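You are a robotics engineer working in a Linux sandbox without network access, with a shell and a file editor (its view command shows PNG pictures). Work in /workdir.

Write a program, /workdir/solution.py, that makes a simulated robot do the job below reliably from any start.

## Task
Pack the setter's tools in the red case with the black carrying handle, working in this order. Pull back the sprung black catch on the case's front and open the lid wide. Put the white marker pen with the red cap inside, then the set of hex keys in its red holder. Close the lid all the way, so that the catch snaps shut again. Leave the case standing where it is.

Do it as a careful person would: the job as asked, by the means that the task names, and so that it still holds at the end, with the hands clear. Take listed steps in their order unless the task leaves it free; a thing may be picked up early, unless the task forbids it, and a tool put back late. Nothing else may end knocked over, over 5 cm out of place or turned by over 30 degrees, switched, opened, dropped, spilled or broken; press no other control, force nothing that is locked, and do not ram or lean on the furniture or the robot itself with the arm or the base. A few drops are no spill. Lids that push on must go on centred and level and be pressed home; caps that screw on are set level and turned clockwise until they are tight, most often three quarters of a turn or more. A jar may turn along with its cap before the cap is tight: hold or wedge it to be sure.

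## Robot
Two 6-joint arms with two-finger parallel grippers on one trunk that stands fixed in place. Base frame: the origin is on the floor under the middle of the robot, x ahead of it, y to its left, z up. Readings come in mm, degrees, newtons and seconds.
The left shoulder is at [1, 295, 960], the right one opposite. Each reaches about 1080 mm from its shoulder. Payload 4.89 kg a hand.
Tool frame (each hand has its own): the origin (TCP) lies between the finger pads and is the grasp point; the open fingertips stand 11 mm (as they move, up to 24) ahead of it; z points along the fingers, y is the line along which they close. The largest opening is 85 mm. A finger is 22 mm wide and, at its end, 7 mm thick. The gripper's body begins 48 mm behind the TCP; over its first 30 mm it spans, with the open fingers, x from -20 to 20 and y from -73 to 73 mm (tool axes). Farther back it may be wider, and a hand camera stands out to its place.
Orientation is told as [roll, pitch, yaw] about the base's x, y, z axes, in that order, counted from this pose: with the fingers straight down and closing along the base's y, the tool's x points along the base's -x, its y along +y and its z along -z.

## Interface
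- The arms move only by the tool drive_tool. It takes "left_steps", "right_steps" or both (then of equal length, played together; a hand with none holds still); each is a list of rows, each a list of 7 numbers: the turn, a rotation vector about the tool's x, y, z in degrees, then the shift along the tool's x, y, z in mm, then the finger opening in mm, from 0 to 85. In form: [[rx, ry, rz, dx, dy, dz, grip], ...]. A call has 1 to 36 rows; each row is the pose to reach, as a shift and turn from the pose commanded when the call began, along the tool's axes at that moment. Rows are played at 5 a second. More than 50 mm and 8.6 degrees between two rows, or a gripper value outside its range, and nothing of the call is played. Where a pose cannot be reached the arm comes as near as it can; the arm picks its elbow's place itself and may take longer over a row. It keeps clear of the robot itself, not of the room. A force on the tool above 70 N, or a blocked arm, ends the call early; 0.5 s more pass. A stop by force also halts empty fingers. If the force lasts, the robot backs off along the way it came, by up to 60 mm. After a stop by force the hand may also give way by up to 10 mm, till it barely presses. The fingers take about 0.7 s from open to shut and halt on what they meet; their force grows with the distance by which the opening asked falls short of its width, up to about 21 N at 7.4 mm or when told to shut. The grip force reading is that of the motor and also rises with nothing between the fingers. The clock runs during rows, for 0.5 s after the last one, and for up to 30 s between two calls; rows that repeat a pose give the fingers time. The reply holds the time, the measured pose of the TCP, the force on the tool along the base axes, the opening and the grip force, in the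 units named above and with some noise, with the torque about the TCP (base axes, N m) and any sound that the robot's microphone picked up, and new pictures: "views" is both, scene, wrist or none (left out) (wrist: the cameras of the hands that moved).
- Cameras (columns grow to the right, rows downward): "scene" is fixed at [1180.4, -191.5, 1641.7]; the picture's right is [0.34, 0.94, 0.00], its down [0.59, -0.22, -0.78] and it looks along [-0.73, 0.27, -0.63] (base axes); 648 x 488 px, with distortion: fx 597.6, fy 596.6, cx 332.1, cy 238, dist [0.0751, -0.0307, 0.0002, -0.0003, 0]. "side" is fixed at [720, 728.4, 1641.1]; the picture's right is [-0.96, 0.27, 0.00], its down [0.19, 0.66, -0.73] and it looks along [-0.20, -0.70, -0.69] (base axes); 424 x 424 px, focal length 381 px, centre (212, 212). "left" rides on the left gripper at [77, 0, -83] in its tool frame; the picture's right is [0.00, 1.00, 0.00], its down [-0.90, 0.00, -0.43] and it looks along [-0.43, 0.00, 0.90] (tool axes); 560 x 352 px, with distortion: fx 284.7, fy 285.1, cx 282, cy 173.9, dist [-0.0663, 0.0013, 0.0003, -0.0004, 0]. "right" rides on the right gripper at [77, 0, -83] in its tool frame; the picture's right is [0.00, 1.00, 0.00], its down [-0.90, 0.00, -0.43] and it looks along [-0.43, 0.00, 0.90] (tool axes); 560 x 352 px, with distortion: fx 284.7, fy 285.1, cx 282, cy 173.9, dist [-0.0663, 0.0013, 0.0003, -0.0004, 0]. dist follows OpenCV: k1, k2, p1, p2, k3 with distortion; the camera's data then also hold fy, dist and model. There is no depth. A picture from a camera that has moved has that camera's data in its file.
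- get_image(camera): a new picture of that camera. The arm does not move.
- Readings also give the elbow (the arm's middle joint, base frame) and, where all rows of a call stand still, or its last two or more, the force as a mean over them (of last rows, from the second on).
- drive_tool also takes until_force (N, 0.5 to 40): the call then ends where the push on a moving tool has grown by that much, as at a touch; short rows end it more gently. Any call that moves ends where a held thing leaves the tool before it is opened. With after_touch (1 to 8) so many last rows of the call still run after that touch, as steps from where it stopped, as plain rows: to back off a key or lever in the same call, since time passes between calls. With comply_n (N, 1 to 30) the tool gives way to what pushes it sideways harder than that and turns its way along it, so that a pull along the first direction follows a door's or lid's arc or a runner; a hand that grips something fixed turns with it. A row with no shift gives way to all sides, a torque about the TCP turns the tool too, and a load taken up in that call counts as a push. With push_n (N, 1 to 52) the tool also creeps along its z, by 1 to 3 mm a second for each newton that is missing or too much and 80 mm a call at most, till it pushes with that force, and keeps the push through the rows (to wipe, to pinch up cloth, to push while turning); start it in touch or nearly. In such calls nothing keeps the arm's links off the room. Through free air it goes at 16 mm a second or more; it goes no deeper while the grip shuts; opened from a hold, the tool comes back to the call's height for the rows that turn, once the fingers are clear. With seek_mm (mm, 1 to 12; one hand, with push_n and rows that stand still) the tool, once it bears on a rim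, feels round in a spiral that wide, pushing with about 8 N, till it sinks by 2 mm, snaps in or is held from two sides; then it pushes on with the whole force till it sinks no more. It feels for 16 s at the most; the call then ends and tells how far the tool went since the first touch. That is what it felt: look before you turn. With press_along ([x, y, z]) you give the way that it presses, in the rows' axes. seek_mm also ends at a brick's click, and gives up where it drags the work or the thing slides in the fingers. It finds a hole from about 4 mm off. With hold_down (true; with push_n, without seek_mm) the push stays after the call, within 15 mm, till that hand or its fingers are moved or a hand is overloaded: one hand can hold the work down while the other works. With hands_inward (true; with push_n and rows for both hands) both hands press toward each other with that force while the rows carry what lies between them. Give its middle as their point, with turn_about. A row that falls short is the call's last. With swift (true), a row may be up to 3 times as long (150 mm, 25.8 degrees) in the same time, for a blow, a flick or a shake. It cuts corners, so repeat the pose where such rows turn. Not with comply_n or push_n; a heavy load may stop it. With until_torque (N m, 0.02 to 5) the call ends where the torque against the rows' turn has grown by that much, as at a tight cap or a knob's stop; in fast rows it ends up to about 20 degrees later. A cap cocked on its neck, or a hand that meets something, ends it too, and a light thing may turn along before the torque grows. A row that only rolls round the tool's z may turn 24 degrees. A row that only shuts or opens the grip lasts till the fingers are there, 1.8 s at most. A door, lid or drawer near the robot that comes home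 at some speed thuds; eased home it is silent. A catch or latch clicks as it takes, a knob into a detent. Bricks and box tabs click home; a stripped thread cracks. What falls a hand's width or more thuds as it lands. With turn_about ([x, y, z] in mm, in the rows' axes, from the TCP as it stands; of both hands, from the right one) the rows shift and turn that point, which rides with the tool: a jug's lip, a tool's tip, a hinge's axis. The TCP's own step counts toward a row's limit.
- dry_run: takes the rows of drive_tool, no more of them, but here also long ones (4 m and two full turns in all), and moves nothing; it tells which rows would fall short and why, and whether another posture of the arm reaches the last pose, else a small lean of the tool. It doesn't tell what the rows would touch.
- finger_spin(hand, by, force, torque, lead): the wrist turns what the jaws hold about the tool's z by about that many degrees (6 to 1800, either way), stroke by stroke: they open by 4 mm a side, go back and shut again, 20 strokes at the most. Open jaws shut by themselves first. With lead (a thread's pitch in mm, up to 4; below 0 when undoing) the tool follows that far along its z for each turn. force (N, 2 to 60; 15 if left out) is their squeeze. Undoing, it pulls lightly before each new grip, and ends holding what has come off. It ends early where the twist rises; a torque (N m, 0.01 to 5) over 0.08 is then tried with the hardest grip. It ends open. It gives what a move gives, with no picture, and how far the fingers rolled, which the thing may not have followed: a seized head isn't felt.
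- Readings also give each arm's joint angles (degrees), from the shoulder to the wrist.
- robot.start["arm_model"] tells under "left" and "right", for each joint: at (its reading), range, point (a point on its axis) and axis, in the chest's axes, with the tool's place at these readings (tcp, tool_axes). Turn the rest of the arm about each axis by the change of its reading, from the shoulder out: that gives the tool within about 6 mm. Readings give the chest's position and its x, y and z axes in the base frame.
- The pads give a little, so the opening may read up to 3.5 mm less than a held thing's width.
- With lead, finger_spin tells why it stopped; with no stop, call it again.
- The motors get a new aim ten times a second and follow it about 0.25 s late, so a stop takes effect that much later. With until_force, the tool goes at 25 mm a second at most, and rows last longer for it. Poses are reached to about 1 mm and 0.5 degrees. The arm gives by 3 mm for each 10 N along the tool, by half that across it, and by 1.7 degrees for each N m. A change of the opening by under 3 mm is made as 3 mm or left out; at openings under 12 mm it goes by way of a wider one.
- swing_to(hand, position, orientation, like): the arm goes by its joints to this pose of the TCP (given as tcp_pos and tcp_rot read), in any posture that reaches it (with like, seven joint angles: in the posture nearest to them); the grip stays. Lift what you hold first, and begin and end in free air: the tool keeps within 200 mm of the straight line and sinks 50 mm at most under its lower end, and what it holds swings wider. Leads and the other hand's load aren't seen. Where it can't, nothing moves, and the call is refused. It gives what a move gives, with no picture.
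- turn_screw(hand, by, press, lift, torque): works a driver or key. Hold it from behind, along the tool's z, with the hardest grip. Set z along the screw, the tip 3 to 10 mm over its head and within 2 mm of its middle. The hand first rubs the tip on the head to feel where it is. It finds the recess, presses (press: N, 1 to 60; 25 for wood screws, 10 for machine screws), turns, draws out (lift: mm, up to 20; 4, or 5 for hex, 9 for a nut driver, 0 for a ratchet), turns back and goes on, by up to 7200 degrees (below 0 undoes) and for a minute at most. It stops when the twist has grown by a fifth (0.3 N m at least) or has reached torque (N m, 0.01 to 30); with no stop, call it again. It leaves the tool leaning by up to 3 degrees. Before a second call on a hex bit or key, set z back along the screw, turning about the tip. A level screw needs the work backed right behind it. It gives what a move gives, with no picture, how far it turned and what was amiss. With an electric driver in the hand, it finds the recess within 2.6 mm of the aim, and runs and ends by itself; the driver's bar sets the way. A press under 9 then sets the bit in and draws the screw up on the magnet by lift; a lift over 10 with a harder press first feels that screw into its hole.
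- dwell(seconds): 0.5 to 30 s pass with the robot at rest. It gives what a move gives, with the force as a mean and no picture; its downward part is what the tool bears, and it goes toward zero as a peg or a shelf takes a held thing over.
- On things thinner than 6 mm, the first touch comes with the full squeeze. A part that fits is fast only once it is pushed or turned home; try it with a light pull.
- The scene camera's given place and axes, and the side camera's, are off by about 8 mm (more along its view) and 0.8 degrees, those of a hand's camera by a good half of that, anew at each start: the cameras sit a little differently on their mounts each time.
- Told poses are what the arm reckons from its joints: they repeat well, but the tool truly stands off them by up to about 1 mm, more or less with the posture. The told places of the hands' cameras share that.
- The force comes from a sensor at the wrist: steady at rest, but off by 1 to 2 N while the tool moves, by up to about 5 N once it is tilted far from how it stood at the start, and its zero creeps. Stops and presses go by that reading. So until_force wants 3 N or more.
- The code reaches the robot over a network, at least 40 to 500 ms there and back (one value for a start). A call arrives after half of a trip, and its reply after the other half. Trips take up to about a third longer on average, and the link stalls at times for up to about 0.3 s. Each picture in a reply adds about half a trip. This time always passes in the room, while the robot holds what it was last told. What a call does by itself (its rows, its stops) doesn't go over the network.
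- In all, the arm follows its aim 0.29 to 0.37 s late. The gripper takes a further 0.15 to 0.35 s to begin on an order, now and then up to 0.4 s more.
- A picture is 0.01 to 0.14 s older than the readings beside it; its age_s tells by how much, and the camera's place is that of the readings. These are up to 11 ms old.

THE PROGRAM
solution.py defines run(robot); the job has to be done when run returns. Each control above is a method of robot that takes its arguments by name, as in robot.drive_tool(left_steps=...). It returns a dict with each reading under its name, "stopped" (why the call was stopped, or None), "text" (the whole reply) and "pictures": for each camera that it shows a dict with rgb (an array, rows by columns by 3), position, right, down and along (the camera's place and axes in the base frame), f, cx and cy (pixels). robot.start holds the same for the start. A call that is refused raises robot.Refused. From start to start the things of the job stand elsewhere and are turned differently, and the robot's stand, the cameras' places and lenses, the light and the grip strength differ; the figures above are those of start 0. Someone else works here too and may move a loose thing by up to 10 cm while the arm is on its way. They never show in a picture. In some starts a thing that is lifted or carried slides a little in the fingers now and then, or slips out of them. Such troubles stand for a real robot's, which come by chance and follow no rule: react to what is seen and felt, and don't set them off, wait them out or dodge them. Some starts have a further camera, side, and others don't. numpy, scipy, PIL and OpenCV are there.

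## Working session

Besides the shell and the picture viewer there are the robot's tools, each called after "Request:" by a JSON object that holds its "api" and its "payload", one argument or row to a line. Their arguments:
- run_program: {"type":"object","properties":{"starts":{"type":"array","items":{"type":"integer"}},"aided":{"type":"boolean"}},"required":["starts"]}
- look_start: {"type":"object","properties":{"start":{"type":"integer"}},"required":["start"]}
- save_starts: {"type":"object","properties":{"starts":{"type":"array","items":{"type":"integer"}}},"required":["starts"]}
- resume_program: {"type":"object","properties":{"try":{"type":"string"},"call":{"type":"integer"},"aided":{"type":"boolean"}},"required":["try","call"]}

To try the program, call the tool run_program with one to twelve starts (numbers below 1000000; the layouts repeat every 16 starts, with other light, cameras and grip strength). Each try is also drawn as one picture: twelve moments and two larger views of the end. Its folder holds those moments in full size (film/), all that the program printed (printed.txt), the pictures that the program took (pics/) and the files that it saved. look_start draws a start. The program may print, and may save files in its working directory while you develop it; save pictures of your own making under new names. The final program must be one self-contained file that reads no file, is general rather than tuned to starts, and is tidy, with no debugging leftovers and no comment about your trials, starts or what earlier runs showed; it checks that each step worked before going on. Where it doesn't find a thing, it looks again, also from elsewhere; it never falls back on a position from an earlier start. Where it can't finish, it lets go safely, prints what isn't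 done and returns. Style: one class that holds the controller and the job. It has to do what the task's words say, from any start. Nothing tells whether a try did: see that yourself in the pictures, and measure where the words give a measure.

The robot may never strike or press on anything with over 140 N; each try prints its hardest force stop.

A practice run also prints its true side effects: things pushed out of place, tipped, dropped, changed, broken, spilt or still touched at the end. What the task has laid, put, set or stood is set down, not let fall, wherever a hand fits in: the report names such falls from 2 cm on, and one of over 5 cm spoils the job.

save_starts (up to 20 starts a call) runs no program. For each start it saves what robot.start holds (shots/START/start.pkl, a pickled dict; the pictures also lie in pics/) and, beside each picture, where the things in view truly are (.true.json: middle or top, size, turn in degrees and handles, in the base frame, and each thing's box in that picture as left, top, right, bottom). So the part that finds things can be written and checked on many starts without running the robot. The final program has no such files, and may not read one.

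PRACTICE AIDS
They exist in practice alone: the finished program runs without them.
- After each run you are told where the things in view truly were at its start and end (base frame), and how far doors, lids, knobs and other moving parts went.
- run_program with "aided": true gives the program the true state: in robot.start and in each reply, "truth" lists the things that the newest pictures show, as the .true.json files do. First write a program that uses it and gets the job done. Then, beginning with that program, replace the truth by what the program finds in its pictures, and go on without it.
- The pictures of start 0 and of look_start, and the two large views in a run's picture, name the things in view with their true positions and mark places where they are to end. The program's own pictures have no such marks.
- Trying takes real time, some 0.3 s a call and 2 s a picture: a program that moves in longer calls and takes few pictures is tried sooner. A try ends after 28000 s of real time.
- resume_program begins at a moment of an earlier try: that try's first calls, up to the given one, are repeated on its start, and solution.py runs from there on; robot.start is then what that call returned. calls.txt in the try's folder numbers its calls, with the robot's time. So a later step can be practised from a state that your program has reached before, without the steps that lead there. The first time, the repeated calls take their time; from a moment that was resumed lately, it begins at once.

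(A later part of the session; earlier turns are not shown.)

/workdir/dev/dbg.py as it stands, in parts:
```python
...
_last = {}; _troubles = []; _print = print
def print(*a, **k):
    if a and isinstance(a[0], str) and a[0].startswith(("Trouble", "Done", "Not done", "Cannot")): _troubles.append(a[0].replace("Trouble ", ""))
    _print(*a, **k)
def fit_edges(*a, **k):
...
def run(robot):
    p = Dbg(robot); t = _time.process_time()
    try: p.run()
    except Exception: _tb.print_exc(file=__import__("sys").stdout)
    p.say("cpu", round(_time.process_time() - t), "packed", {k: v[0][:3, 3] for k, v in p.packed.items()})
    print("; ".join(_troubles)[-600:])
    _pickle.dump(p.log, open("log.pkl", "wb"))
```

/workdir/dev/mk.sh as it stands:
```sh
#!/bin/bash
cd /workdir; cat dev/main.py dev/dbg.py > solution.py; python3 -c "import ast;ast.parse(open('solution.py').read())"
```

Request:
{"api": "run_program", "payload": {
  "starts": [1,7,12,2,4,5],
  "aided": true
}}

```text
start 1: the program ran to its end; ended at 9 s after 4 calls; force stops 0; side effects: none; picture: runs/013_start1/film.png
truly, at the start (base frame, mm): tip case lid middle [694.0, 53.0, 1026.0], turned to -0.0 degrees (shut 0.0, open 100.0); marker pen middle [695.0, 254.0, 829.0], turned 26.0 degrees; welding tip case middle [696.0, 53.0, 983.0], turned -98.0 degrees; hex key set middle [662.0, -542.0, 834.0], turned 63.0 degrees; tip case catch middle [617.0, 64.0, 1003.0], turned to -0.0 degrees (shut 0.0, open 40.0)
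truly, at the end (base frame, mm): tip case lid middle [694.0, 53.0, 1026.0], turned to -0.0 degrees (shut 0.0, open 100.0); marker pen middle [695.0, 254.0, 829.0], turned 26.0 degrees; welding tip case middle [696.0, 53.0, 983.0], turned -98.0 degrees; hex key set middle [662.0, -542.0, 834.0], turned 63.0 degrees; tip case catch middle [617.0, 64.0, 1003.0], turned to -0.0 degrees (shut 0.0, open 40.0); round table power switch middle [831.0, 302.0, 872.0], turned to 0.0 degrees (shut 0.0, open 90.0); round table index button middle [831.0, 241.0, 865.0], slid to -0.0 (shut 0.0, open 4.0); steel flange middle [887.0, 525.0, 891.0], turned -90.0 degrees
truly, parts that move: tip case lid turns from 0 (shut) to 100 (open) degrees: -0 at the start, -0 to -0 on the way, -0 at the end; tip case catch turns from 0 (shut) to 40 (open) degrees: -0 at the start, -0 to -0 on the way, -0 at the end; round table power switch turns from 0 (shut) to 90 (open) degrees: 0 at the start, 0 to 0 on the way, 0 at the end; round table index button slides from 0 (shut) to 4 (open) mm: -0 at the start, -0 to -0 on the way, -0 at the end
Traceback (most recent call last):
  File "solution.py", line 1167, in run
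    try: p.run()
         ~~~~~^^
  File "solution.py", line 1090, in run
    step()
    ~~~~^^
  File "solution.py", line 1046, in find_case
    self.calibrate(hand)
    ~~~~~~~~~~~~~~^^^^^^
  File "solution.py", line 1140, in calibrate
    s.say("cal", hand, e[:3, 3], Rotation.from_matrix(e[:3, :3]).as_euler("xyz", degrees=True), round(_last["agree"], 2))
                                                                                                      ~~~~~^^^^^^^^^
KeyError: 'agree'
[9s c4] cpu 0 packed {}

start 7: the program ran to its end; ended at 8 s after 4 calls; force stops 0; side effects: none; picture: runs/013_start7/film.png
truly, at the start (base frame, mm): tip case lid middle [535.0, 67.0, 1026.0], turned to -0.0 degrees (shut 0.0, open 100.0); marker pen middle [544.0, 235.0, 829.0], turned 30.0 degrees; welding tip case middle [537.0, 67.0, 983.0], turned -95.0 degrees; hex key set middle [524.0, -325.0, 834.0], turned 12.0 degrees; tip case catch middle [457.0, 74.0, 1003.0], turned to -0.0 degrees (shut 0.0, open 40.0)
truly, at the end (base frame, mm): tip case lid middle [535.0, 67.0, 1026.0], turned to -0.0 degrees (shut 0.0, open 100.0); marker pen middle [544.0, 235.0, 829.0], turned 30.0 degrees; welding tip case middle [537.0, 67.0, 983.0], turned -95.0 degrees; hex key set middle [524.0, -325.0, 834.0], turned 12.0 degrees; tip case catch middle [457.0, 74.0, 1003.0], turned to -0.0 degrees (shut 0.0, open 40.0); round table power switch middle [731.0, 302.0, 872.0], turned to 0.0 degrees (shut 0.0, open 90.0)
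truly, parts that move: tip case lid turns from 0 (shut) to 100 (open) degrees: -0 at the start, -0 to -0 on the way, -0 at the end; tip case catch turns from 0 (shut) to 40 (open) degrees: -0 at the start, -0 to -0 on the way, -0 at the end; round table power switch turns from 0 (shut) to 90 (open) degrees: 0 at the start, 0 to 0 on the way, 0 at the end
Traceback (most recent call last):
  File "solution.py", line 1167, in run
    try: p.run()
         ~~~~~^^
  File "solution.py", line 1090, in run
    step()
    ~~~~^^
  File "solution.py", line 1046, in find_case
    self.calibrate(hand)
    ~~~~~~~~~~~~~~^^^^^^
  File "solution.py", line 1140, in calibrate
    s.say("cal", hand, e[:3, 3], Rotation.from_matrix(e[:3, :3]).as_euler("xyz", degrees=True), round(_last["agree"], 2))
                                                                                                      ~~~~~^^^^^^^^^
KeyError: 'agree'
[8s c4] cpu 0 packed {}

start 12: the program ran to its end; ended at 8 s after 4 calls; force stops 0; side effects: none; picture: runs/013_start12/film.png
truly, at the start (base frame, mm): tip case lid middle [756.0, 115.0, 1026.0], turned to -0.0 degrees (shut 0.0, open 100.0); marker pen middle [754.0, 296.0, 829.0], turned 5.0 degrees; welding tip case middle [758.0, 115.0, 983.0], turned -65.0 degrees; hex key set middle [701.0, -263.0, 834.0], turned -60.0 degrees; tip case catch middle [686.0, 82.0, 1003.0], turned to -0.0 degrees (shut 0.0, open 40.0)
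truly, at the end (base frame, mm): tip case lid middle [756.0, 115.0, 1026.0], turned to -0.0 degrees (shut 0.0, open 100.0); marker pen middle [754.0, 296.0, 829.0], turned 5.0 degrees; welding tip case middle [758.0, 115.0, 983.0], turned -65.0 degrees; hex key set middle [701.0, -263.0, 834.0], turned -60.0 degrees; tip case catch middle [686.0, 82.0, 1003.0], turned to -0.0 degrees (shut 0.0, open 40.0); round table power switch middle [881.0, 402.0, 872.0], turned to 0.0 degrees (shut 0.0, open 90.0); round table index button middle [881.0, 341.0, 865.0], slid to -0.0 (shut 0.0, open 4.0)
truly, parts that move: tip case lid turns from 0 (shut) to 100 (open) degrees: -0 at the start, -0 to -0 on the way, -0 at the end; tip case catch turns from 0 (shut) to 40 (open) degrees: -0 at the start, -0 to -0 on the way, -0 at the end; round table power switch turns from 0 (shut) to 90 (open) degrees: 0 at the start, 0 to 0 on the way, 0 at the end; round table index button slides from 0 (shut) to 4 (open) mm: -0 at the start, -0 to -0 on the way, -0 at the end
Traceback (most recent call last):
  File "solution.py", line 1167, in run
    try: p.run()
         ~~~~~^^
  File "solution.py", line 1090, in run
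    step()
    ~~~~^^
  File "solution.py", line 1046, in find_case
    self.calibrate(hand)
    ~~~~~~~~~~~~~~^^^^^^
  File "solution.py", line 1140, in calibrate
    s.say("cal", hand, e[:3, 3], Rotation.from_matrix(e[:3, :3]).as_euler("xyz", degrees=True), round(_last["agree"], 2))
                                                                                                      ~~~~~^^^^^^^^^
KeyError: 'agree'
[8s c4] cpu 0 packed {}

start 2: the program ran to its end; ended at 8 s after 4 calls; force stops 0; side effects: none; picture: runs/013_start2/film.png
truly, at the start (base frame, mm): tip case lid middle [673.0, 59.0, 1026.0], turned to -0.0 degrees (shut 0.0, open 100.0); marker pen middle [677.0, 383.0, 829.0], turned -68.0 degrees; welding tip case middle [675.0, 59.0, 983.0], turned -104.0 degrees; hex key set middle [463.0, -341.0, 834.0], turned 65.0 degrees; tip case catch middle [597.0, 78.0, 1003.0], turned to -0.0 degrees (shut 0.0, open 40.0)
truly, at the end (base frame, mm): tip case lid middle [673.0, 59.0, 1026.0], turned to -0.0 degrees (shut 0.0, open 100.0); marker pen middle [677.0, 383.0, 829.0], turned -68.0 degrees; welding tip case middle [675.0, 59.0, 983.0], turned -104.0 degrees; hex key set middle [463.0, -341.0, 834.0], turned 65.0 degrees; tip case catch middle [597.0, 78.0, 1003.0], turned to -0.0 degrees (shut 0.0, open 40.0); round table power switch middle [781.0, 302.0, 872.0], turned to 0.0 degrees (shut 0.0, open 90.0); round table index button middle [781.0, 241.0, 865.0], slid to -0.0 (shut 0.0, open 4.0); steel flange middle [837.0, 525.0, 891.0], turned -90.0 degrees
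truly, parts that move: tip case lid turns from 0 (shut) to 100 (open) degrees: -0 at the start, -0 to -0 on the way, -0 at the end; tip case catch turns from 0 (shut) to 40 (open) degrees: -0 at the start, -0 to -0 on the way, -0 at the end; round table power switch turns from 0 (shut) to 90 (open) degrees: 0 at the start, 0 to 0 on the way, 0 at the end; round table index button slides from 0 (shut) to 4 (open) mm: -0 at the start, -0 to -0 on the way, -0 at the end
Traceback (most recent call last):
  File "solution.py", line 1167, in run
    try: p.run()
         ~~~~~^^
  File "solution.py", line 1090, in run
    step()
    ~~~~^^
  File "solution.py", line 1046, in find_case
    self.calibrate(hand)
    ~~~~~~~~~~~~~~^^^^^^
  File "solution.py", line 1140, in calibrate
    s.say("cal", hand, e[:3, 3], Rotation.from_matrix(e[:3, :3]).as_euler("xyz", degrees=True), round(_last["agree"], 2))
                                                                                                      ~~~~~^^^^^^^^^
KeyError: 'agree'
[8s c4] cpu 0 packed {}

start 4: the program ran to its end; ended at 8 s after 4 calls; force stops 0; side effects: none; picture: runs/013_start4/film.png
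truly, at the start (base frame, mm): tip case lid middle [616.0, -31.0, 1026.0], turned to -0.0 degrees (shut 0.0, open 100.0); marker pen middle [600.0, 373.0, 829.0], turned -100.0 degrees; welding tip case middle [618.0, -31.0, 983.0], turned -75.0 degrees; hex key set middle [619.0, -414.0, 834.0], turned 12.0 degrees; tip case catch middle [541.0, -52.0, 1003.0], turned to -0.0 degrees (shut 0.0, open 40.0)
truly, at the end (base frame, mm): tip case lid middle [616.0, -31.0, 1026.0], turned to -0.0 degrees (shut 0.0, open 100.0); marker pen middle [600.0, 373.0, 829.0], turned -100.0 degrees; welding tip case middle [618.0, -31.0, 983.0], turned -75.0 degrees; hex key set middle [619.0, -414.0, 834.0], turned 12.0 degrees; tip case catch middle [541.0, -52.0, 1003.0], turned to -0.0 degrees (shut 0.0, open 40.0); round table power switch middle [781.0, 302.0, 872.0], turned to 0.0 degrees (shut 0.0, open 90.0); round table index button middle [781.0, 241.0, 865.0], slid to -0.0 (shut 0.0, open 4.0)
truly, parts that move: tip case lid turns from 0 (shut) to 100 (open) degrees: -0 at the start, -0 to -0 on the way, -0 at the end; tip case catch turns from 0 (shut) to 40 (open) degrees: -0 at the start, -0 to -0 on the way, -0 at the end; round table power switch turns from 0 (shut) to 90 (open) degrees: 0 at the start, 0 to 0 on the way, 0 at the end; round table index button slides from 0 (shut) to 4 (open) mm: -0 at the start, -0 to -0 on the way, -0 at the end
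Traceback (most recent call last):
  File "solution.py", line 1167, in run
    try: p.run()
         ~~~~~^^
  File "solution.py", line 1090, in run
    step()
    ~~~~^^
  File "solution.py", line 1046, in find_case
    self.calibrate(hand)
    ~~~~~~~~~~~~~~^^^^^^
  File "solution.py", line 1140, in calibrate
    s.say("cal", hand, e[:3, 3], Rotation.from_matrix(e[:3, :3]).as_euler("xyz", degrees=True), round(_last["agree"], 2))
                                                                                                      ~~~~~^^^^^^^^^
KeyError: 'agree'
[8s c4] cpu 0 packed {}

start 5: the program ran to its end; ended at 7 s after 4 calls; force stops 0; side effects: none; picture: runs/013_start5/film.png
truly, at the start (base frame, mm): tip case lid middle [624.0, -16.0, 1026.0], turned to -0.0 degrees (shut 0.0, open 100.0); marker pen middle [581.0, 311.0, 829.0], turned 46.0 degrees; welding tip case middle [625.0, -14.0, 983.0], turned -49.0 degrees; hex key set middle [605.0, -487.0, 834.0], turned 23.0 degrees; tip case catch middle [564.0, -66.0, 1003.0], turned to -0.0 degrees (shut 0.0, open 40.0); taped carton middle [650.0, 0.0, 885.0], turned -90.0 degrees
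truly, at the end (base frame, mm): tip case lid middle [624.0, -16.0, 1026.0], turned to -0.0 degrees (shut 0.0, open 100.0); marker pen middle [581.0, 311.0, 829.0], turned 46.0 degrees; welding tip case middle [625.0, -14.0, 983.0], turned -49.0 degrees; hex key set middle [605.0, -487.0, 834.0], turned 23.0 degrees; tip case catch middle [564.0, -66.0, 1003.0], turned to -0.0 degrees (shut 0.0, open 40.0); round table power switch middle [781.0, 302.0, 872.0], turned to 0.0 degrees (shut 0.0, open 90.0); round table index button middle [781.0, 241.0, 865.0], slid to -0.0 (shut 0.0, open 4.0)
truly, parts that move: tip case lid turns from 0 (shut) to 100 (open) degrees: -0 at the start, -0 to -0 on the way, -0 at the end; tip case catch turns from 0 (shut) to 40 (open) degrees: -0 at the start, -0 to -0 on the way, -0 at the end; round table power switch turns from 0 (shut) to 90 (open) degrees: 0 at the start, 0 to 0 on the way, 0 at the end; round table index button slides from 0 (shut) to 4 (open) mm: -0 at the start, -0 to -0 on the way, -0 at the end
Traceback (most recent call last):
  File "solution.py", line 1167, in run
    try: p.run()
         ~~~~~^^
  File "solution.py", line 1090, in run
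    step()
    ~~~~^^
  File "solution.py", line 1046, in find_case
    self.calibrate(hand)
    ~~~~~~~~~~~~~~^^^^^^
  File "solution.py", line 1140, in calibrate
    s.say("cal", hand, e[:3, 3], Rotation.from_matrix(e[:3, :3]).as_euler("xyz", degrees=True), round(_last["agree"], 2))
                                                                                                      ~~~~~^^^^^^^^^
KeyError: 'agree'
[7s c4] cpu 0 packed {}
```

```bash
cd /workdir; python3 - <<'EOF'
d=open('dev/dbg.py').read()
d=d.replace(''', Rotation.from_matrix(e[:3, :3]).as_euler("xyz", degrees=True), round(_last["agree"], 2))''',')')
d=d.replace('''    if a and isinstance(a[0], str) and a[0].startswith(("Trouble", "Done", "Not done", "Cannot")): _troubles.append(a[0].replace("Trouble ", ""))
    _print(*a, **k)''','''    if a and isinstance(a[0], str) and a[0].startswith(("Trouble", "Done", "Not done", "Cannot")): _troubles.append(a[0].split(": ")[-1])
    with open("trace.txt", "a") as f: _print(*a, file=f)''')
d=d.replace('print("; ".join(_troubles)[-600:])','_print(" ".join(_troubles)[-600:])')
open('dev/dbg.py','w').write(d)
EOF
tail -22 dev/dbg.py | head -5; tail -8 dev/dbg.py; dev/mk.sh
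```

```text
              "true", t and (t.get("centre"), t.get("yaw")))
        return r
    def feel(s, hand, goal, force=5):
        r = super().feel(hand, goal, force); s.say("feel left", round(r, 1), s.readings["stopped"] and "touch", s.readings[hand + "_wrist_force"]); return r
    def set_opening(s, hand, opening):

def run(robot):
    p = Dbg(robot); t = _time.process_time()
    try: p.run()
    except Exception: _tb.print_exc(file=__import__("sys").stdout)
    p.say("cpu", round(_time.process_time() - t), "packed", {k: v[0][:3, 3] for k, v in p.packed.items()})
    _print(" ".join(_troubles)[-600:])
    _pickle.dump(p.log, open("log.pkl", "wb"))
```

Request:
{"api": "run_program", "payload": {
  "starts": [1,7,12,2,4,5],
  "aided": true
}}

```text
start 1: the program ran to its end; ended at 245 s after 97 calls; force stops 0; side effects: none; picture: runs/014_start1/film.png
truly, at the start (base frame, mm): tip case lid middle [694.0, 53.0, 1026.0], turned to -0.0 degrees (shut 0.0, open 100.0); marker pen middle [695.0, 254.0, 829.0], turned 26.0 degrees; welding tip case middle [696.0, 53.0, 983.0], turned -98.0 degrees; hex key set middle [662.0, -542.0, 834.0], turned 63.0 degrees; tip case catch middle [617.0, 64.0, 1003.0], turned to -0.0 degrees (shut 0.0, open 40.0)
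truly, at the end (base frame, mm): tip case lid middle [690.0, 52.0, 1026.0], turned to -0.0 degrees (shut 0.0, open 100.0); marker pen middle [686.0, 89.0, 963.0], turned -57.0 degrees; welding tip case middle [692.0, 51.0, 983.0], turned -98.0 degrees; hex key set middle [674.0, 7.0, 968.0], turned -57.0 degrees; tip case catch middle [613.0, 62.0, 1003.0], turned to -0.0 degrees (shut 0.0, open 40.0); round table power switch middle [831.0, 302.0, 872.0], turned to 0.0 degrees (shut 0.0, open 90.0); round table index button middle [831.0, 241.0, 865.0], slid to -0.0 (shut 0.0, open 4.0)
truly, parts that move: tip case lid turns from 0 (shut) to 100 (open) degrees: -0 at the start, -0 to 100 on the way, -0 at the end; tip case catch turns from 0 (shut) to 40 (open) degrees: -0 at the start, -0 to 40 on the way, -0 at the end; round table power switch turns from 0 (shut) to 90 (open) degrees: 0 at the start, 0 to 0 on the way, 0 at the end; round table index button slides from 0 (shut) to 4 (open) mm: -0 at the start, -0 to -0 on the way, -0 at the end; gauge plunger slides from 0 (shut) to 70 (open) mm: 0 at the start, 0 to 0 on the way, 0 at the end; reset button slides from 0 (shut) to 4 (open) mm: -0 at the start, -0 to -0 on the way, -0 at the end; jog button slides from 0 (shut) to 4 (open) mm: -0 at the start, -0 to -0 on the way, -0 at the end; first press button slides from 0 (shut) to 4 (open) mm: -0 at the start, -0 to -0 on the way, -0 at the end
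both tools are in the case and its catch is shut.

start 7: the program ran to its end; ended at 221 s after 97 calls; force stops 0; side effects: none; picture: runs/014_start7/film.png
truly, at the start (base frame, mm): tip case lid middle [535.0, 67.0, 1026.0], turned to -0.0 degrees (shut 0.0, open 100.0); marker pen middle [544.0, 235.0, 829.0], turned 30.0 degrees; welding tip case middle [537.0, 67.0, 983.0], turned -95.0 degrees; hex key set middle [524.0, -325.0, 834.0], turned 12.0 degrees; tip case catch middle [457.0, 74.0, 1003.0], turned to -0.0 degrees (shut 0.0, open 40.0)
truly, at the end (base frame, mm): tip case lid middle [533.0, 69.0, 1026.0], turned to -0.0 degrees (shut 0.0, open 100.0); marker pen middle [536.0, 101.0, 963.0], turned -54.0 degrees; welding tip case middle [535.0, 69.0, 983.0], turned -95.0 degrees; hex key set middle [527.0, 26.0, 968.0], turned -54.0 degrees; tip case catch middle [455.0, 75.0, 1003.0], turned to -0.0 degrees (shut 0.0, open 40.0); round table power switch middle [731.0, 302.0, 872.0], turned to 0.0 degrees (shut 0.0, open 90.0)
truly, parts that move: tip case lid turns from 0 (shut) to 100 (open) degrees: -0 at the start, -0 to 100 on the way, -0 at the end; tip case catch turns from 0 (shut) to 40 (open) degrees: -0 at the start, -0 to 39 on the way, -0 at the end; round table power switch turns from 0 (shut) to 90 (open) degrees: 0 at the start, 0 to 0 on the way, 0 at the end; round table index button slides from 0 (shut) to 4 (open) mm: -0 at the start, -0 to -0 on the way, -0 at the end; gauge plunger slides from 0 (shut) to 70 (open) mm: 0 at the start, 0 to 0 on the way, 0 at the end; scale power button slides from 0 (shut) to 4 (open) mm: -0 at the start, -0 to -0 on the way, -0 at the end; scale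 tare button slides from 0 (shut) to 4 (open) mm: -0 at the start, -0 to -0 on the way, -0 at the end; upper bench drawer slides from 0 (shut) to 360 (open) mm: 0 at the start, 0 to 0 on the way, 0 at the end
both tools are in the case and its catch is shut.

start 12: the program ran to its end; ended at 343 s after 139 calls; force stops 0; side effects: none; picture: runs/014_start12/film.png
truly, at the start (base frame, mm): tip case lid middle [756.0, 115.0, 1026.0], turned to -0.0 degrees (shut 0.0, open 100.0); marker pen middle [754.0, 296.0, 829.0], turned 5.0 degrees; welding tip case middle [758.0, 115.0, 983.0], turned -65.0 degrees; hex key set middle [701.0, -263.0, 834.0], turned -60.0 degrees; tip case catch middle [686.0, 82.0, 1003.0], turned to -0.0 degrees (shut 0.0, open 40.0)
truly, at the end (base frame, mm): tip case lid middle [752.0, 115.0, 1026.0], turned to -0.0 degrees (shut 0.0, open 100.0); marker pen middle [740.0, 145.0, 963.0], turned 74.0 degrees; welding tip case middle [754.0, 116.0, 983.0], turned -66.0 degrees; hex key set middle [774.0, 75.0, 968.0], turned 74.0 degrees; tip case catch middle [681.0, 83.0, 1003.0], turned to -0.0 degrees (shut 0.0, open 40.0); round table power switch middle [881.0, 402.0, 872.0], turned to 0.0 degrees (shut 0.0, open 90.0); round table index button middle [881.0, 341.0, 865.0], slid to -0.0 (shut 0.0, open 4.0); bare studded flange middle [885.0, -315.0, 837.0], turned -98.0 degrees
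truly, parts that move: tip case lid turns from 0 (shut) to 100 (open) degrees: -0 at the start, -0 to 100 on the way, -0 at the end; tip case catch turns from 0 (shut) to 40 (open) degrees: -0 at the start, -0 to 37.4 on the way, -0 at the end; round table power switch turns from 0 (shut) to 90 (open) degrees: 0 at the start, 0 to 0 on the way, 0 at the end; round table index button slides from 0 (shut) to 4 (open) mm: -0 at the start, -0 to -0 on the way, -0 at the end; gauge plunger slides from 0 (shut) to 70 (open) mm: 0 at the start, 0 to 0 on the way, 0 at the end; first press button slides from 0 (shut) to 4 (open) mm: -0 at the start, -0 to -0 on the way, -0 at the end; reset button slides from 0 (shut) to 4 (open) mm: -0 at the start, -0 to -0 on the way, -0 at the end; arbor press ram slides from 0 (shut) to 42 (open) mm: 0 at the start, 0 to 0 on the way, 0 at the end
the marker pen slipped out of the fingers. the hex key set slipped out of the fingers. both tools are in the case and its catch is shut.

start 2: the program ran to its end; ended at 279 s after 118 calls; force stops 0; side effects: none; picture: runs/014_start2/film.png
truly, at the start (base frame, mm): tip case lid middle [673.0, 59.0, 1026.0], turned to -0.0 degrees (shut 0.0, open 100.0); marker pen middle [677.0, 383.0, 829.0], turned -68.0 degrees; welding tip case middle [675.0, 59.0, 983.0], turned -104.0 degrees; hex key set middle [463.0, -341.0, 834.0], turned 65.0 degrees; tip case catch middle [597.0, 78.0, 1003.0], turned to -0.0 degrees (shut 0.0, open 40.0)
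truly, at the end (base frame, mm): tip case lid middle [668.0, 61.0, 1026.0], turned to -0.0 degrees (shut 0.0, open 100.0); marker pen middle [677.0, 91.0, 963.0], turned -64.0 degrees; welding tip case middle [670.0, 61.0, 983.0], turned -104.0 degrees; hex key set middle [656.0, 16.0, 968.0], turned -64.0 degrees; tip case catch middle [592.0, 80.0, 1003.0], turned to -0.0 degrees (shut 0.0, open 40.0); round table power switch middle [781.0, 302.0, 872.0], turned to 0.0 degrees (shut 0.0, open 90.0); round table index button middle [781.0, 241.0, 865.0], slid to -0.0 (shut 0.0, open 4.0); steel flange middle [837.0, 525.0, 891.0], turned -90.0 degrees; bare studded flange middle [785.0, -415.0, 837.0], turned -98.0 degrees
truly, parts that move: tip case lid turns from 0 (shut) to 100 (open) degrees: -0 at the start, -0 to 100 on the way, -0 at the end; tip case catch turns from 0 (shut) to 40 (open) degrees: -0 at the start, -0 to 39.3 on the way, -0 at the end; round table power switch turns from 0 (shut) to 90 (open) degrees: 0 at the start, 0 to 0 on the way, 0 at the end; round table index button slides from 0 (shut) to 4 (open) mm: -0 at the start, -0 to -0 on the way, -0 at the end; gauge plunger slides from 0 (shut) to 70 (open) mm: 0 at the start, 0 to 0 on the way, 0 at the end; small round table turns from 0 (shut) to 360 (open) degrees: -0 at the start, -0 to -0 on the way, -0 at the end; upper bench drawer slides from 0 (shut) to 360 (open) mm: 0 at the start, 0 to 0 on the way, 0 at the end; first press button slides from 0 (shut) to 4 (open) mm: -0 at the start, -0 to -0 on the way, -0 at the end
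the hex key set slipped out of the fingers. both tools are in the case and its catch is shut.

start 4: the program ran to its end; ended at 760 s after 288 calls; force stops 0; side effects: none; picture: runs/014_start4/film.png
truly, at the start (base frame, mm): tip case lid middle [616.0, -31.0, 1026.0], turned to -0.0 degrees (shut 0.0, open 100.0); marker pen middle [600.0, 373.0, 829.0], turned -100.0 degrees; welding tip case middle [618.0, -31.0, 983.0], turned -75.0 degrees; hex key set middle [619.0, -414.0, 834.0], turned 12.0 degrees; tip case catch middle [541.0, -52.0, 1003.0], turned to -0.0 degrees (shut 0.0, open 40.0)
truly, at the end (base frame, mm): tip case lid middle [614.0, -38.0, 1026.0], turned to -0.0 degrees (shut 0.0, open 100.0); marker pen middle [605.0, -8.0, 963.0], turned 147.0 degrees; welding tip case middle [615.0, -38.0, 983.0], turned -73.0 degrees; hex key set middle [622.0, -85.0, 968.0], turned -23.0 degrees; tip case catch middle [539.0, -61.0, 1003.0], turned to -0.0 degrees (shut 0.0, open 40.0); round table power switch middle [781.0, 302.0, 872.0], turned to 0.0 degrees (shut 0.0, open 90.0); round table index button middle [781.0, 241.0, 865.0], slid to -0.0 (shut 0.0, open 4.0)
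truly, parts that move: tip case lid turns from 0 (shut) to 100 (open) degrees: -0 at the start, -0 to 100 on the way, -0 at the end; tip case catch turns from 0 (shut) to 40 (open) degrees: -0 at the start, -0 to 40 on the way, -0 at the end; round table power switch turns from 0 (shut) to 90 (open) degrees: 0 at the start, 0 to 0 on the way, 0 at the end; round table index button slides from 0 (shut) to 4 (open) mm: -0 at the start, -0 to -0 on the way, -0 at the end; gauge plunger slides from 0 (shut) to 70 (open) mm: 0 at the start, 0 to 0 on the way, 0 at the end; small round table turns from 0 (shut) to 360 (open) degrees: -0 at the start, -0 to -0 on the way, -0 at the end; first press button slides from 0 (shut) to 4 (open) mm: -0 at the start, -0 to -0 on the way, -0 at the end; reset button slides from 0 (shut) to 4 (open) mm: -0 at the start, -0 to -0 on the way, -0 at the end
the hex key set slipped out of the fingers. the hex key set slipped out of the fingers. the fingers shut to 40 mm, not on the hex key set. the fingers shut to 40 mm, not on the hex key set. the fingers shut to 40 mm, not on the hex key set. the fingers shut to 40 mm, not on the hex key set. the fingers shut to 40 mm, not on the hex key set. the fingers shut to 40 mm, not on the hex key set. the fingers shut to 40 mm, not on the hex key set. both tools are in the case and its catch is shut.

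start 5: the program ran to its end; ended at 205 s after 97 calls; force stops 0; side effects: none; picture: runs/014_start5/film.png
truly, at the start (base frame, mm): tip case lid middle [624.0, -16.0, 1026.0], turned to -0.0 degrees (shut 0.0, open 100.0); marker pen middle [581.0, 311.0, 829.0], turned 46.0 degrees; welding tip case middle [625.0, -14.0, 983.0], turned -49.0 degrees; hex key set middle [605.0, -487.0, 834.0], turned 23.0 degrees; tip case catch middle [564.0, -66.0, 1003.0], turned to -0.0 degrees (shut 0.0, open 40.0); taped carton middle [650.0, 0.0, 885.0], turned -90.0 degrees
truly, at the end (base frame, mm): tip case lid middle [625.0, -25.0, 1026.0], turned to -0.0 degrees (shut 0.0, open 100.0); marker pen middle [606.0, -3.0, 963.0], turned -9.0 degrees; welding tip case middle [627.0, -24.0, 983.0], turned -48.0 degrees; hex key set middle [651.0, -62.0, 968.0], turned -8.0 degrees; tip case catch middle [567.0, -77.0, 1003.0], turned to -0.0 degrees (shut 0.0, open 40.0); round table power switch middle [781.0, 302.0, 872.0], turned to 0.0 degrees (shut 0.0, open 90.0); round table index button middle [781.0, 241.0, 865.0], slid to -0.0 (shut 0.0, open 4.0)
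truly, parts that move: tip case lid turns from 0 (shut) to 100 (open) degrees: -0 at the start, -0 to 100 on the way, -0 at the end; tip case catch turns from 0 (shut) to 40 (open) degrees: -0 at the start, -0 to 38.7 on the way, -0 at the end; round table power switch turns from 0 (shut) to 90 (open) degrees: 0 at the start, 0 to 0 on the way, 0 at the end; round table index button slides from 0 (shut) to 4 (open) mm: -0 at the start, -0 to -0 on the way, -0 at the end; upper bench drawer slides from 0 (shut) to 360 (open) mm: 0 at the start, 0 to 0 on the way, 0 at the end; gauge plunger slides from 0 (shut) to 70 (open) mm: 0 at the start, 0 to 0 on the way, 0 at the end; small round table turns from 0 (shut) to 360 (open) degrees: -0 at the start, -0 to -0 on the way, -0 at the end; scale power button slides from 0 (shut) to 4 (open) mm: -0 at the start, -0 to -0 on the way, -0 at the end
both tools are in the case and its catch is shut.
```

```bash
cd /workdir; cp dev/main.py dev/main_v2.py; f() { sed 's/array//g; s/np.float64//g; s/  */ /g' | cut -c1-150; }; grep -v "grasp" runs/014_start4/trace.txt | sed -n '28,82p' | f; echo ....; tail -32 runs/014_start4/trace.txt | f;  echo; grep "case L\|open " runs/014_start5/trace.txt | f
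```

```text
[135s c59] find L16 hex key set ('bench', ([ 617.1, -416.5, 834. ]), 12.0, 1.0, 7.55) true ([619.0, -414.0, 834.0], 12.0)
[144s c62] find L17 hex key set ('bench', ([ 618.1, -416. , 834. ]), 12.0, 1.0, 9.05) true ([619.0, -414.0, 834.0], 12.0)
[148s c65] find L18 hex key set ('bench', ([ 619.1, -415. , 834. ]), 12.0, 1.0, 9.64) true ([619.0, -414.0, 834.0], 12.0)
[152s c66] feel left 0.5 None [-0.6, -0.7, 0.6]
[156s c68] feel left 2.6 touch [-0.3, -0.1, 0.8]
[159s c70] open right 0 -> 35.9 28.1
[160s c71] seat L20 [ 0.2 0. 13.2] -> [ 0.9 0. 12.2] tilt -1.1 True true [-0.2 0.4 12.8]
[160s c71] place [ -7.3 -44.9 29.8] [ -0. 1. -50.] room 9.2
[167s c73] STOP stopped in row 12 (right hand): the held thing left the tool; the commanded pose is now the measured one
[167s c73] ['heard: thud']
Trouble packing the hex key set: the hex key set slipped out of the fingers.
[169s c74] open right 10.0 -> 10.1 0.0
[174s c77] find L21 hex key set ('bench', ([ 619.5, -346.1, 834. ]), 2.5, 1.0, 7.04) true ([621.0, -345.0, 834.0], 2.0)
[186s c80] find L22 hex key set ('bench', ([ 621. , -346.1, 834. ]), 2.5, 1.0, 9.24) true ([621.0, -345.0, 834.0], 2.0)
[191s c83] find L23 hex key set ('bench', ([ 620.5, -345.6, 834. ]), 2.5, 1.0, 9.82) true ([621.0, -345.0, 834.0], 2.0)
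[195s c84] feel left 0.4 None [-0.6, -0.3, 0.2]
[199s c86] feel left 2.5 touch [-1.2, -0.5, 0.9]
[203s c88] open right 0 -> 35.9 27.8
[204s c89] seat L25 [-0.4 0. 13.1] -> [ 0.3 0. 12.6] tilt -2.2 True true [-0.9 0.3 12.8]
[204s c89] place [ -7.5 -44.6 30.3] [ 0. 2. -50.] room 9.4
[211s c91] STOP stopped in row 15 (right hand): the held thing left the tool; the commanded pose is now the measured one
[211s c91] ['heard: thud']
Trouble packing the hex key set: the hex key set slipped out of the fingers.
[213s c92] open right 10.0 -> 10.1 0.0
[218s c95] case L26 True [617. -33.5 950. 16.6 100.2] 0.93 lid true 100.0
[222s c97] find L27 hex key set None true ([625.0, -204.0, 834.0], -9.0)
[235s c100] find L28 hex key set ('bench', ([ 621.5, -206.9, 834. ]), -9.0, 1.0, 8.58) true ([625.0, -204.0, 834.0], -9.0)
[248s c103] find L29 hex key set ('bench', ([ 624.1, -205.5, 834. ]), -8.3, 1.0, 10.53) true ([625.0, -204.0, 834.0], -9.0)
[253s c106] find L30 hex key set ('bench', ([ 624.3, -205.2, 834. ]), -8.3, 1.0, 10.68) true ([625.0, -204.0, 834.0], -9.0)
[257s c107] feel left 0.7 None [-0.3, -0.1, 0.8]
[262s c109] feel left 1.8 touch [0.2, 0.1, 1.5]
[265s c111] open right 0 -> 40.2 28.0
Trouble packing the hex key set: the fingers shut to 40 mm, not on the hex key set.
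[266s c112] open right 50.2 -> 50.3 0.1
[276s c116] case L32 True [617.1 -33.8 950. 16.6 99.7] 0.93 lid true 100.0
[280s c118] find L33 hex key set None true ([625.0, -206.0, 834.0], -9.0)
[296s c121] find L34 hex key set ('bench', ([ 622. , -209.1, 834. ]), -8.3, 1.0, 8.56) true ([625.0, -206.0, 834.0], -9.0)
[309s c124] find L35 hex key set ('bench', ([ 623.7, -208.2, 834. ]), -8.3, 1.0, 10.28) true ([625.0, -206.0, 834.0], -9.0)
[314s c127] find L36 hex key set ('bench', ([ 624.4, -207.4, 834. ]), -8.3, 1.0, 10.77) true ([625.0, -206.0, 834.0], -9.0)
[318s c128] feel left 0.7 None [0.0, -0.7, 1.0]
[323s c130] feel left 1.1 touch [-0.1, -0.7, 1.8]
[326s c132] open right 0 -> 40.2 27.0
Trouble packing the hex key set: the fingers shut to 40 mm, not on the hex key set.
[328s c133] open right 50.2 -> 50.3 0.2
[337s c137] case L38 True [617.2 -33.6 950. 16.6 100.3] 0.93 lid true 100.0
[341s c139] find L39 hex key set None true ([624.0, -208.0, 834.0], -8.0)
[354s c142] find L40 hex key set ('bench', ([ 622. , -211.1, 834. ]), -8.3, 1.0, 8.64) true ([624.0, -208.0, 834.0], -8.0)
[367s c145] find L41 hex key set ('bench', ([ 623.3, -209.1, 834. ]), -7.5, 1.0, 10.34) true ([624.0, -208.0, 834.0], -8.0)
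[372s c148] find L42 hex key set ('bench', ([ 623.6, -209.2, 834. ]), -7.8, 1.0, 10.5) true ([624.0, -208.0, 834.0], -8.0)
[376s c149] feel left 0.6 None [-0.2, -0.7, 1.2]
[381s c151] feel left 1.4 touch [-0.1, -0.4, 2.1]
[384s c153] open right 0 -> 40.2 27.7
Trouble packing the hex key set: the fingers shut to 40 mm, not on the hex key set.
[386s c154] open right 50.2 -> 50.3 0.1
[395s c158] case L44 True [617.4 -33.7 950. 16.6 100.9] 0.93 lid true 100.0
....
[634s c240] open right 0 -> 40.2 27.5
Trouble packing the hex key set: the fingers shut to 40 mm, not on the hex key set.
[636s c241] open right 50.2 -> 49.9 0.0
[646s c245] case L69 True [617.2 -34. 950. 16.6 100.4] 0.94 lid true 100.0
[649s c247] find L70 hex key set None true ([624.0, -217.0, 834.0], -6.0)
[665s c250] find L71 hex key set ('bench', ([ 620.4, -219.2, 834. ]), -5.5, 1.0, 8.34) true ([624.0, -217.0, 834.0], -6.0)
[665s c250] grasp ('right', ([ 620.2, -221.6, 851. ]), ([ 8. , -0. , -5.5]), 58.0)
[679s c253] find L72 hex key set ('bench', ([ 623.2, -218.1, 834. ]), -5.5, 1.0, 9.64) true ([624.0, -217.0, 834.0], -6.0)
[679s c253] grasp ('right', ([ 622.9, -220.5, 851. ]), ([ 8. , -0. , -5.5]), 58.0)
[684s c256] find L73 hex key set ('bench', ([ 622.9, -217.5, 834. ]), -4.8, 1.0, 9.88) true ([624.0, -217.0, 834.0], -6.0)
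[684s c256] grasp ('right', ([ 622.7, -219.8, 851. ]), ([ 8. , -0. , -4.8]), 58.0)
[688s c257] feel left 1.0 None [0.0, -0.8, 0.5]
[692s c259] feel left 1.9 touch [-0.1, -0.5, 1.7]
[695s c261] open right 0 -> 37.8 26.8
[697s c262] seat L75 [ 0.4 0. 15.9] -> [ 0.4 0. 16.9] tilt -1.0 True true [ 0.2 -0.3 16.8]
[697s c262] place [ -7.5 -44.4 34.5] [ 0. 1. -40.] room 9.4
[705s c265] seat L76 [ 0.4 0. 16.9] -> [ 3.4 0. 13.4] tilt -1.0 True true [-0.3 -0.4 15.4]
[705s c265] case L76 True [616.1 -33.9 950. 17. 100. ] 0.77 lid true 100.0
[710s c266] feel left 8.2 touch [0.2, -0.5, -2.4]
[712s c267] open right 46.8 -> 47.6 0.1
[719s c270] case L77 True [617.3 -33.5 950. 16.7 100.6] 0.95 lid true 100.0
[723s c272] find L78 hex key set ('case', ([623.3, -81. , 967.5]), -23.5, 1.0, 10.31) true ([623.0, -79.0, 968.0], -24.0)
[728s c275] case L79 True [617.2 -33.6 950. 16.6 100.6] 0.95 lid true 100.0
[732s c277] case L80 True [617.6 -36.3 950. 17.3 100. ] 0.76 lid true 100.0
[736s c279] feel left 0.8 None [-0.4, 0.4, 0.9]
[738s c280] open right 0 -> 28.1 27.3
[740s c281] open right 23.2 -> 28.1 16.9
[748s c282] ['heard: click']
[750s c283] open right 50.0 -> 49.5 0.0
[755s c286] case L81 True [614.9 -39. 950. 18.1 -0.3] 0.92 lid true -0.0
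Done: both tools are in the case and its catch is shut.
[760s c288] cpu 177 packed {'marker pen': ([-1.4, 29.1, 12.5]), 'hex key set': ([ -7.9, -47.2, 17.5])}

[21s c13] case L2 True [626.1 -15.4 947.7 40.8 1.3] 0.94 lid true -0.0
[25s c15] case L3 True [625.1 -15.7 949.9 41.1 0. ] 0.91 lid true -0.0
[29s c18] case L4 True [625.2 -16.4 949.9 40.6 -0.1] 0.94 lid true -0.0
[33s c20] case L5 True [624.8 -15.7 949.9 41. 0. ] 0.85 lid true -0.0
[39s c23] open right 0 -> 27.9 37.1
[44s c25] case L6 True [625.9 -16.4 949.9 40.7 17.9] 0.84 lid true 17.8
[46s c26] open right 24.3 -> 27.9 15.9
[54s c28] open right 50.0 -> 50.5 0.0
[59s c31] case L7 True [624.6 -17.5 949.9 40.7 100.1] 0.95 lid true 100.0
[86s c45] open left 0 -> 16.4 37.9
[98s c49] case L13 True [622.2 -16.2 949.9 40.6 100. ] 0.89 lid true 100.0
[104s c51] open left 25.4 -> 25.1 0.0
[111s c54] case L14 True [621. -18.2 949.9 40.6 95.4] 0.95 lid true 100.0
[142s c70] open right 0 -> 36.0 37.7
[155s c74] case L21 True [621. -16.7 949.9 41.7 100. ] 0.63 lid true 100.0
[162s c76] open right 45.0 -> 45.3 0.0
[168s c79] case L22 True [624.5 -17.5 949.9 40.7 99.1] 0.95 lid true 100.0
[176s c84] case L24 True [624.9 -17.8 949.9 40.6 99. ] 0.95 lid true 100.0
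[179s c86] case L25 True [627.8 -21.1 949.9 42.4 100. ] 0.77 lid true 100.0
[184s c89] open right 0 -> 27.9 37.9
[186s c90] open right 24.4 -> 27.9 16.4
[195s c92] open right 50.0 -> 49.6 0.1
[200s c95] case L26 True [626.9 -25.8 949.9 41.9 -0.9] 0.88 lid true -0.0
```

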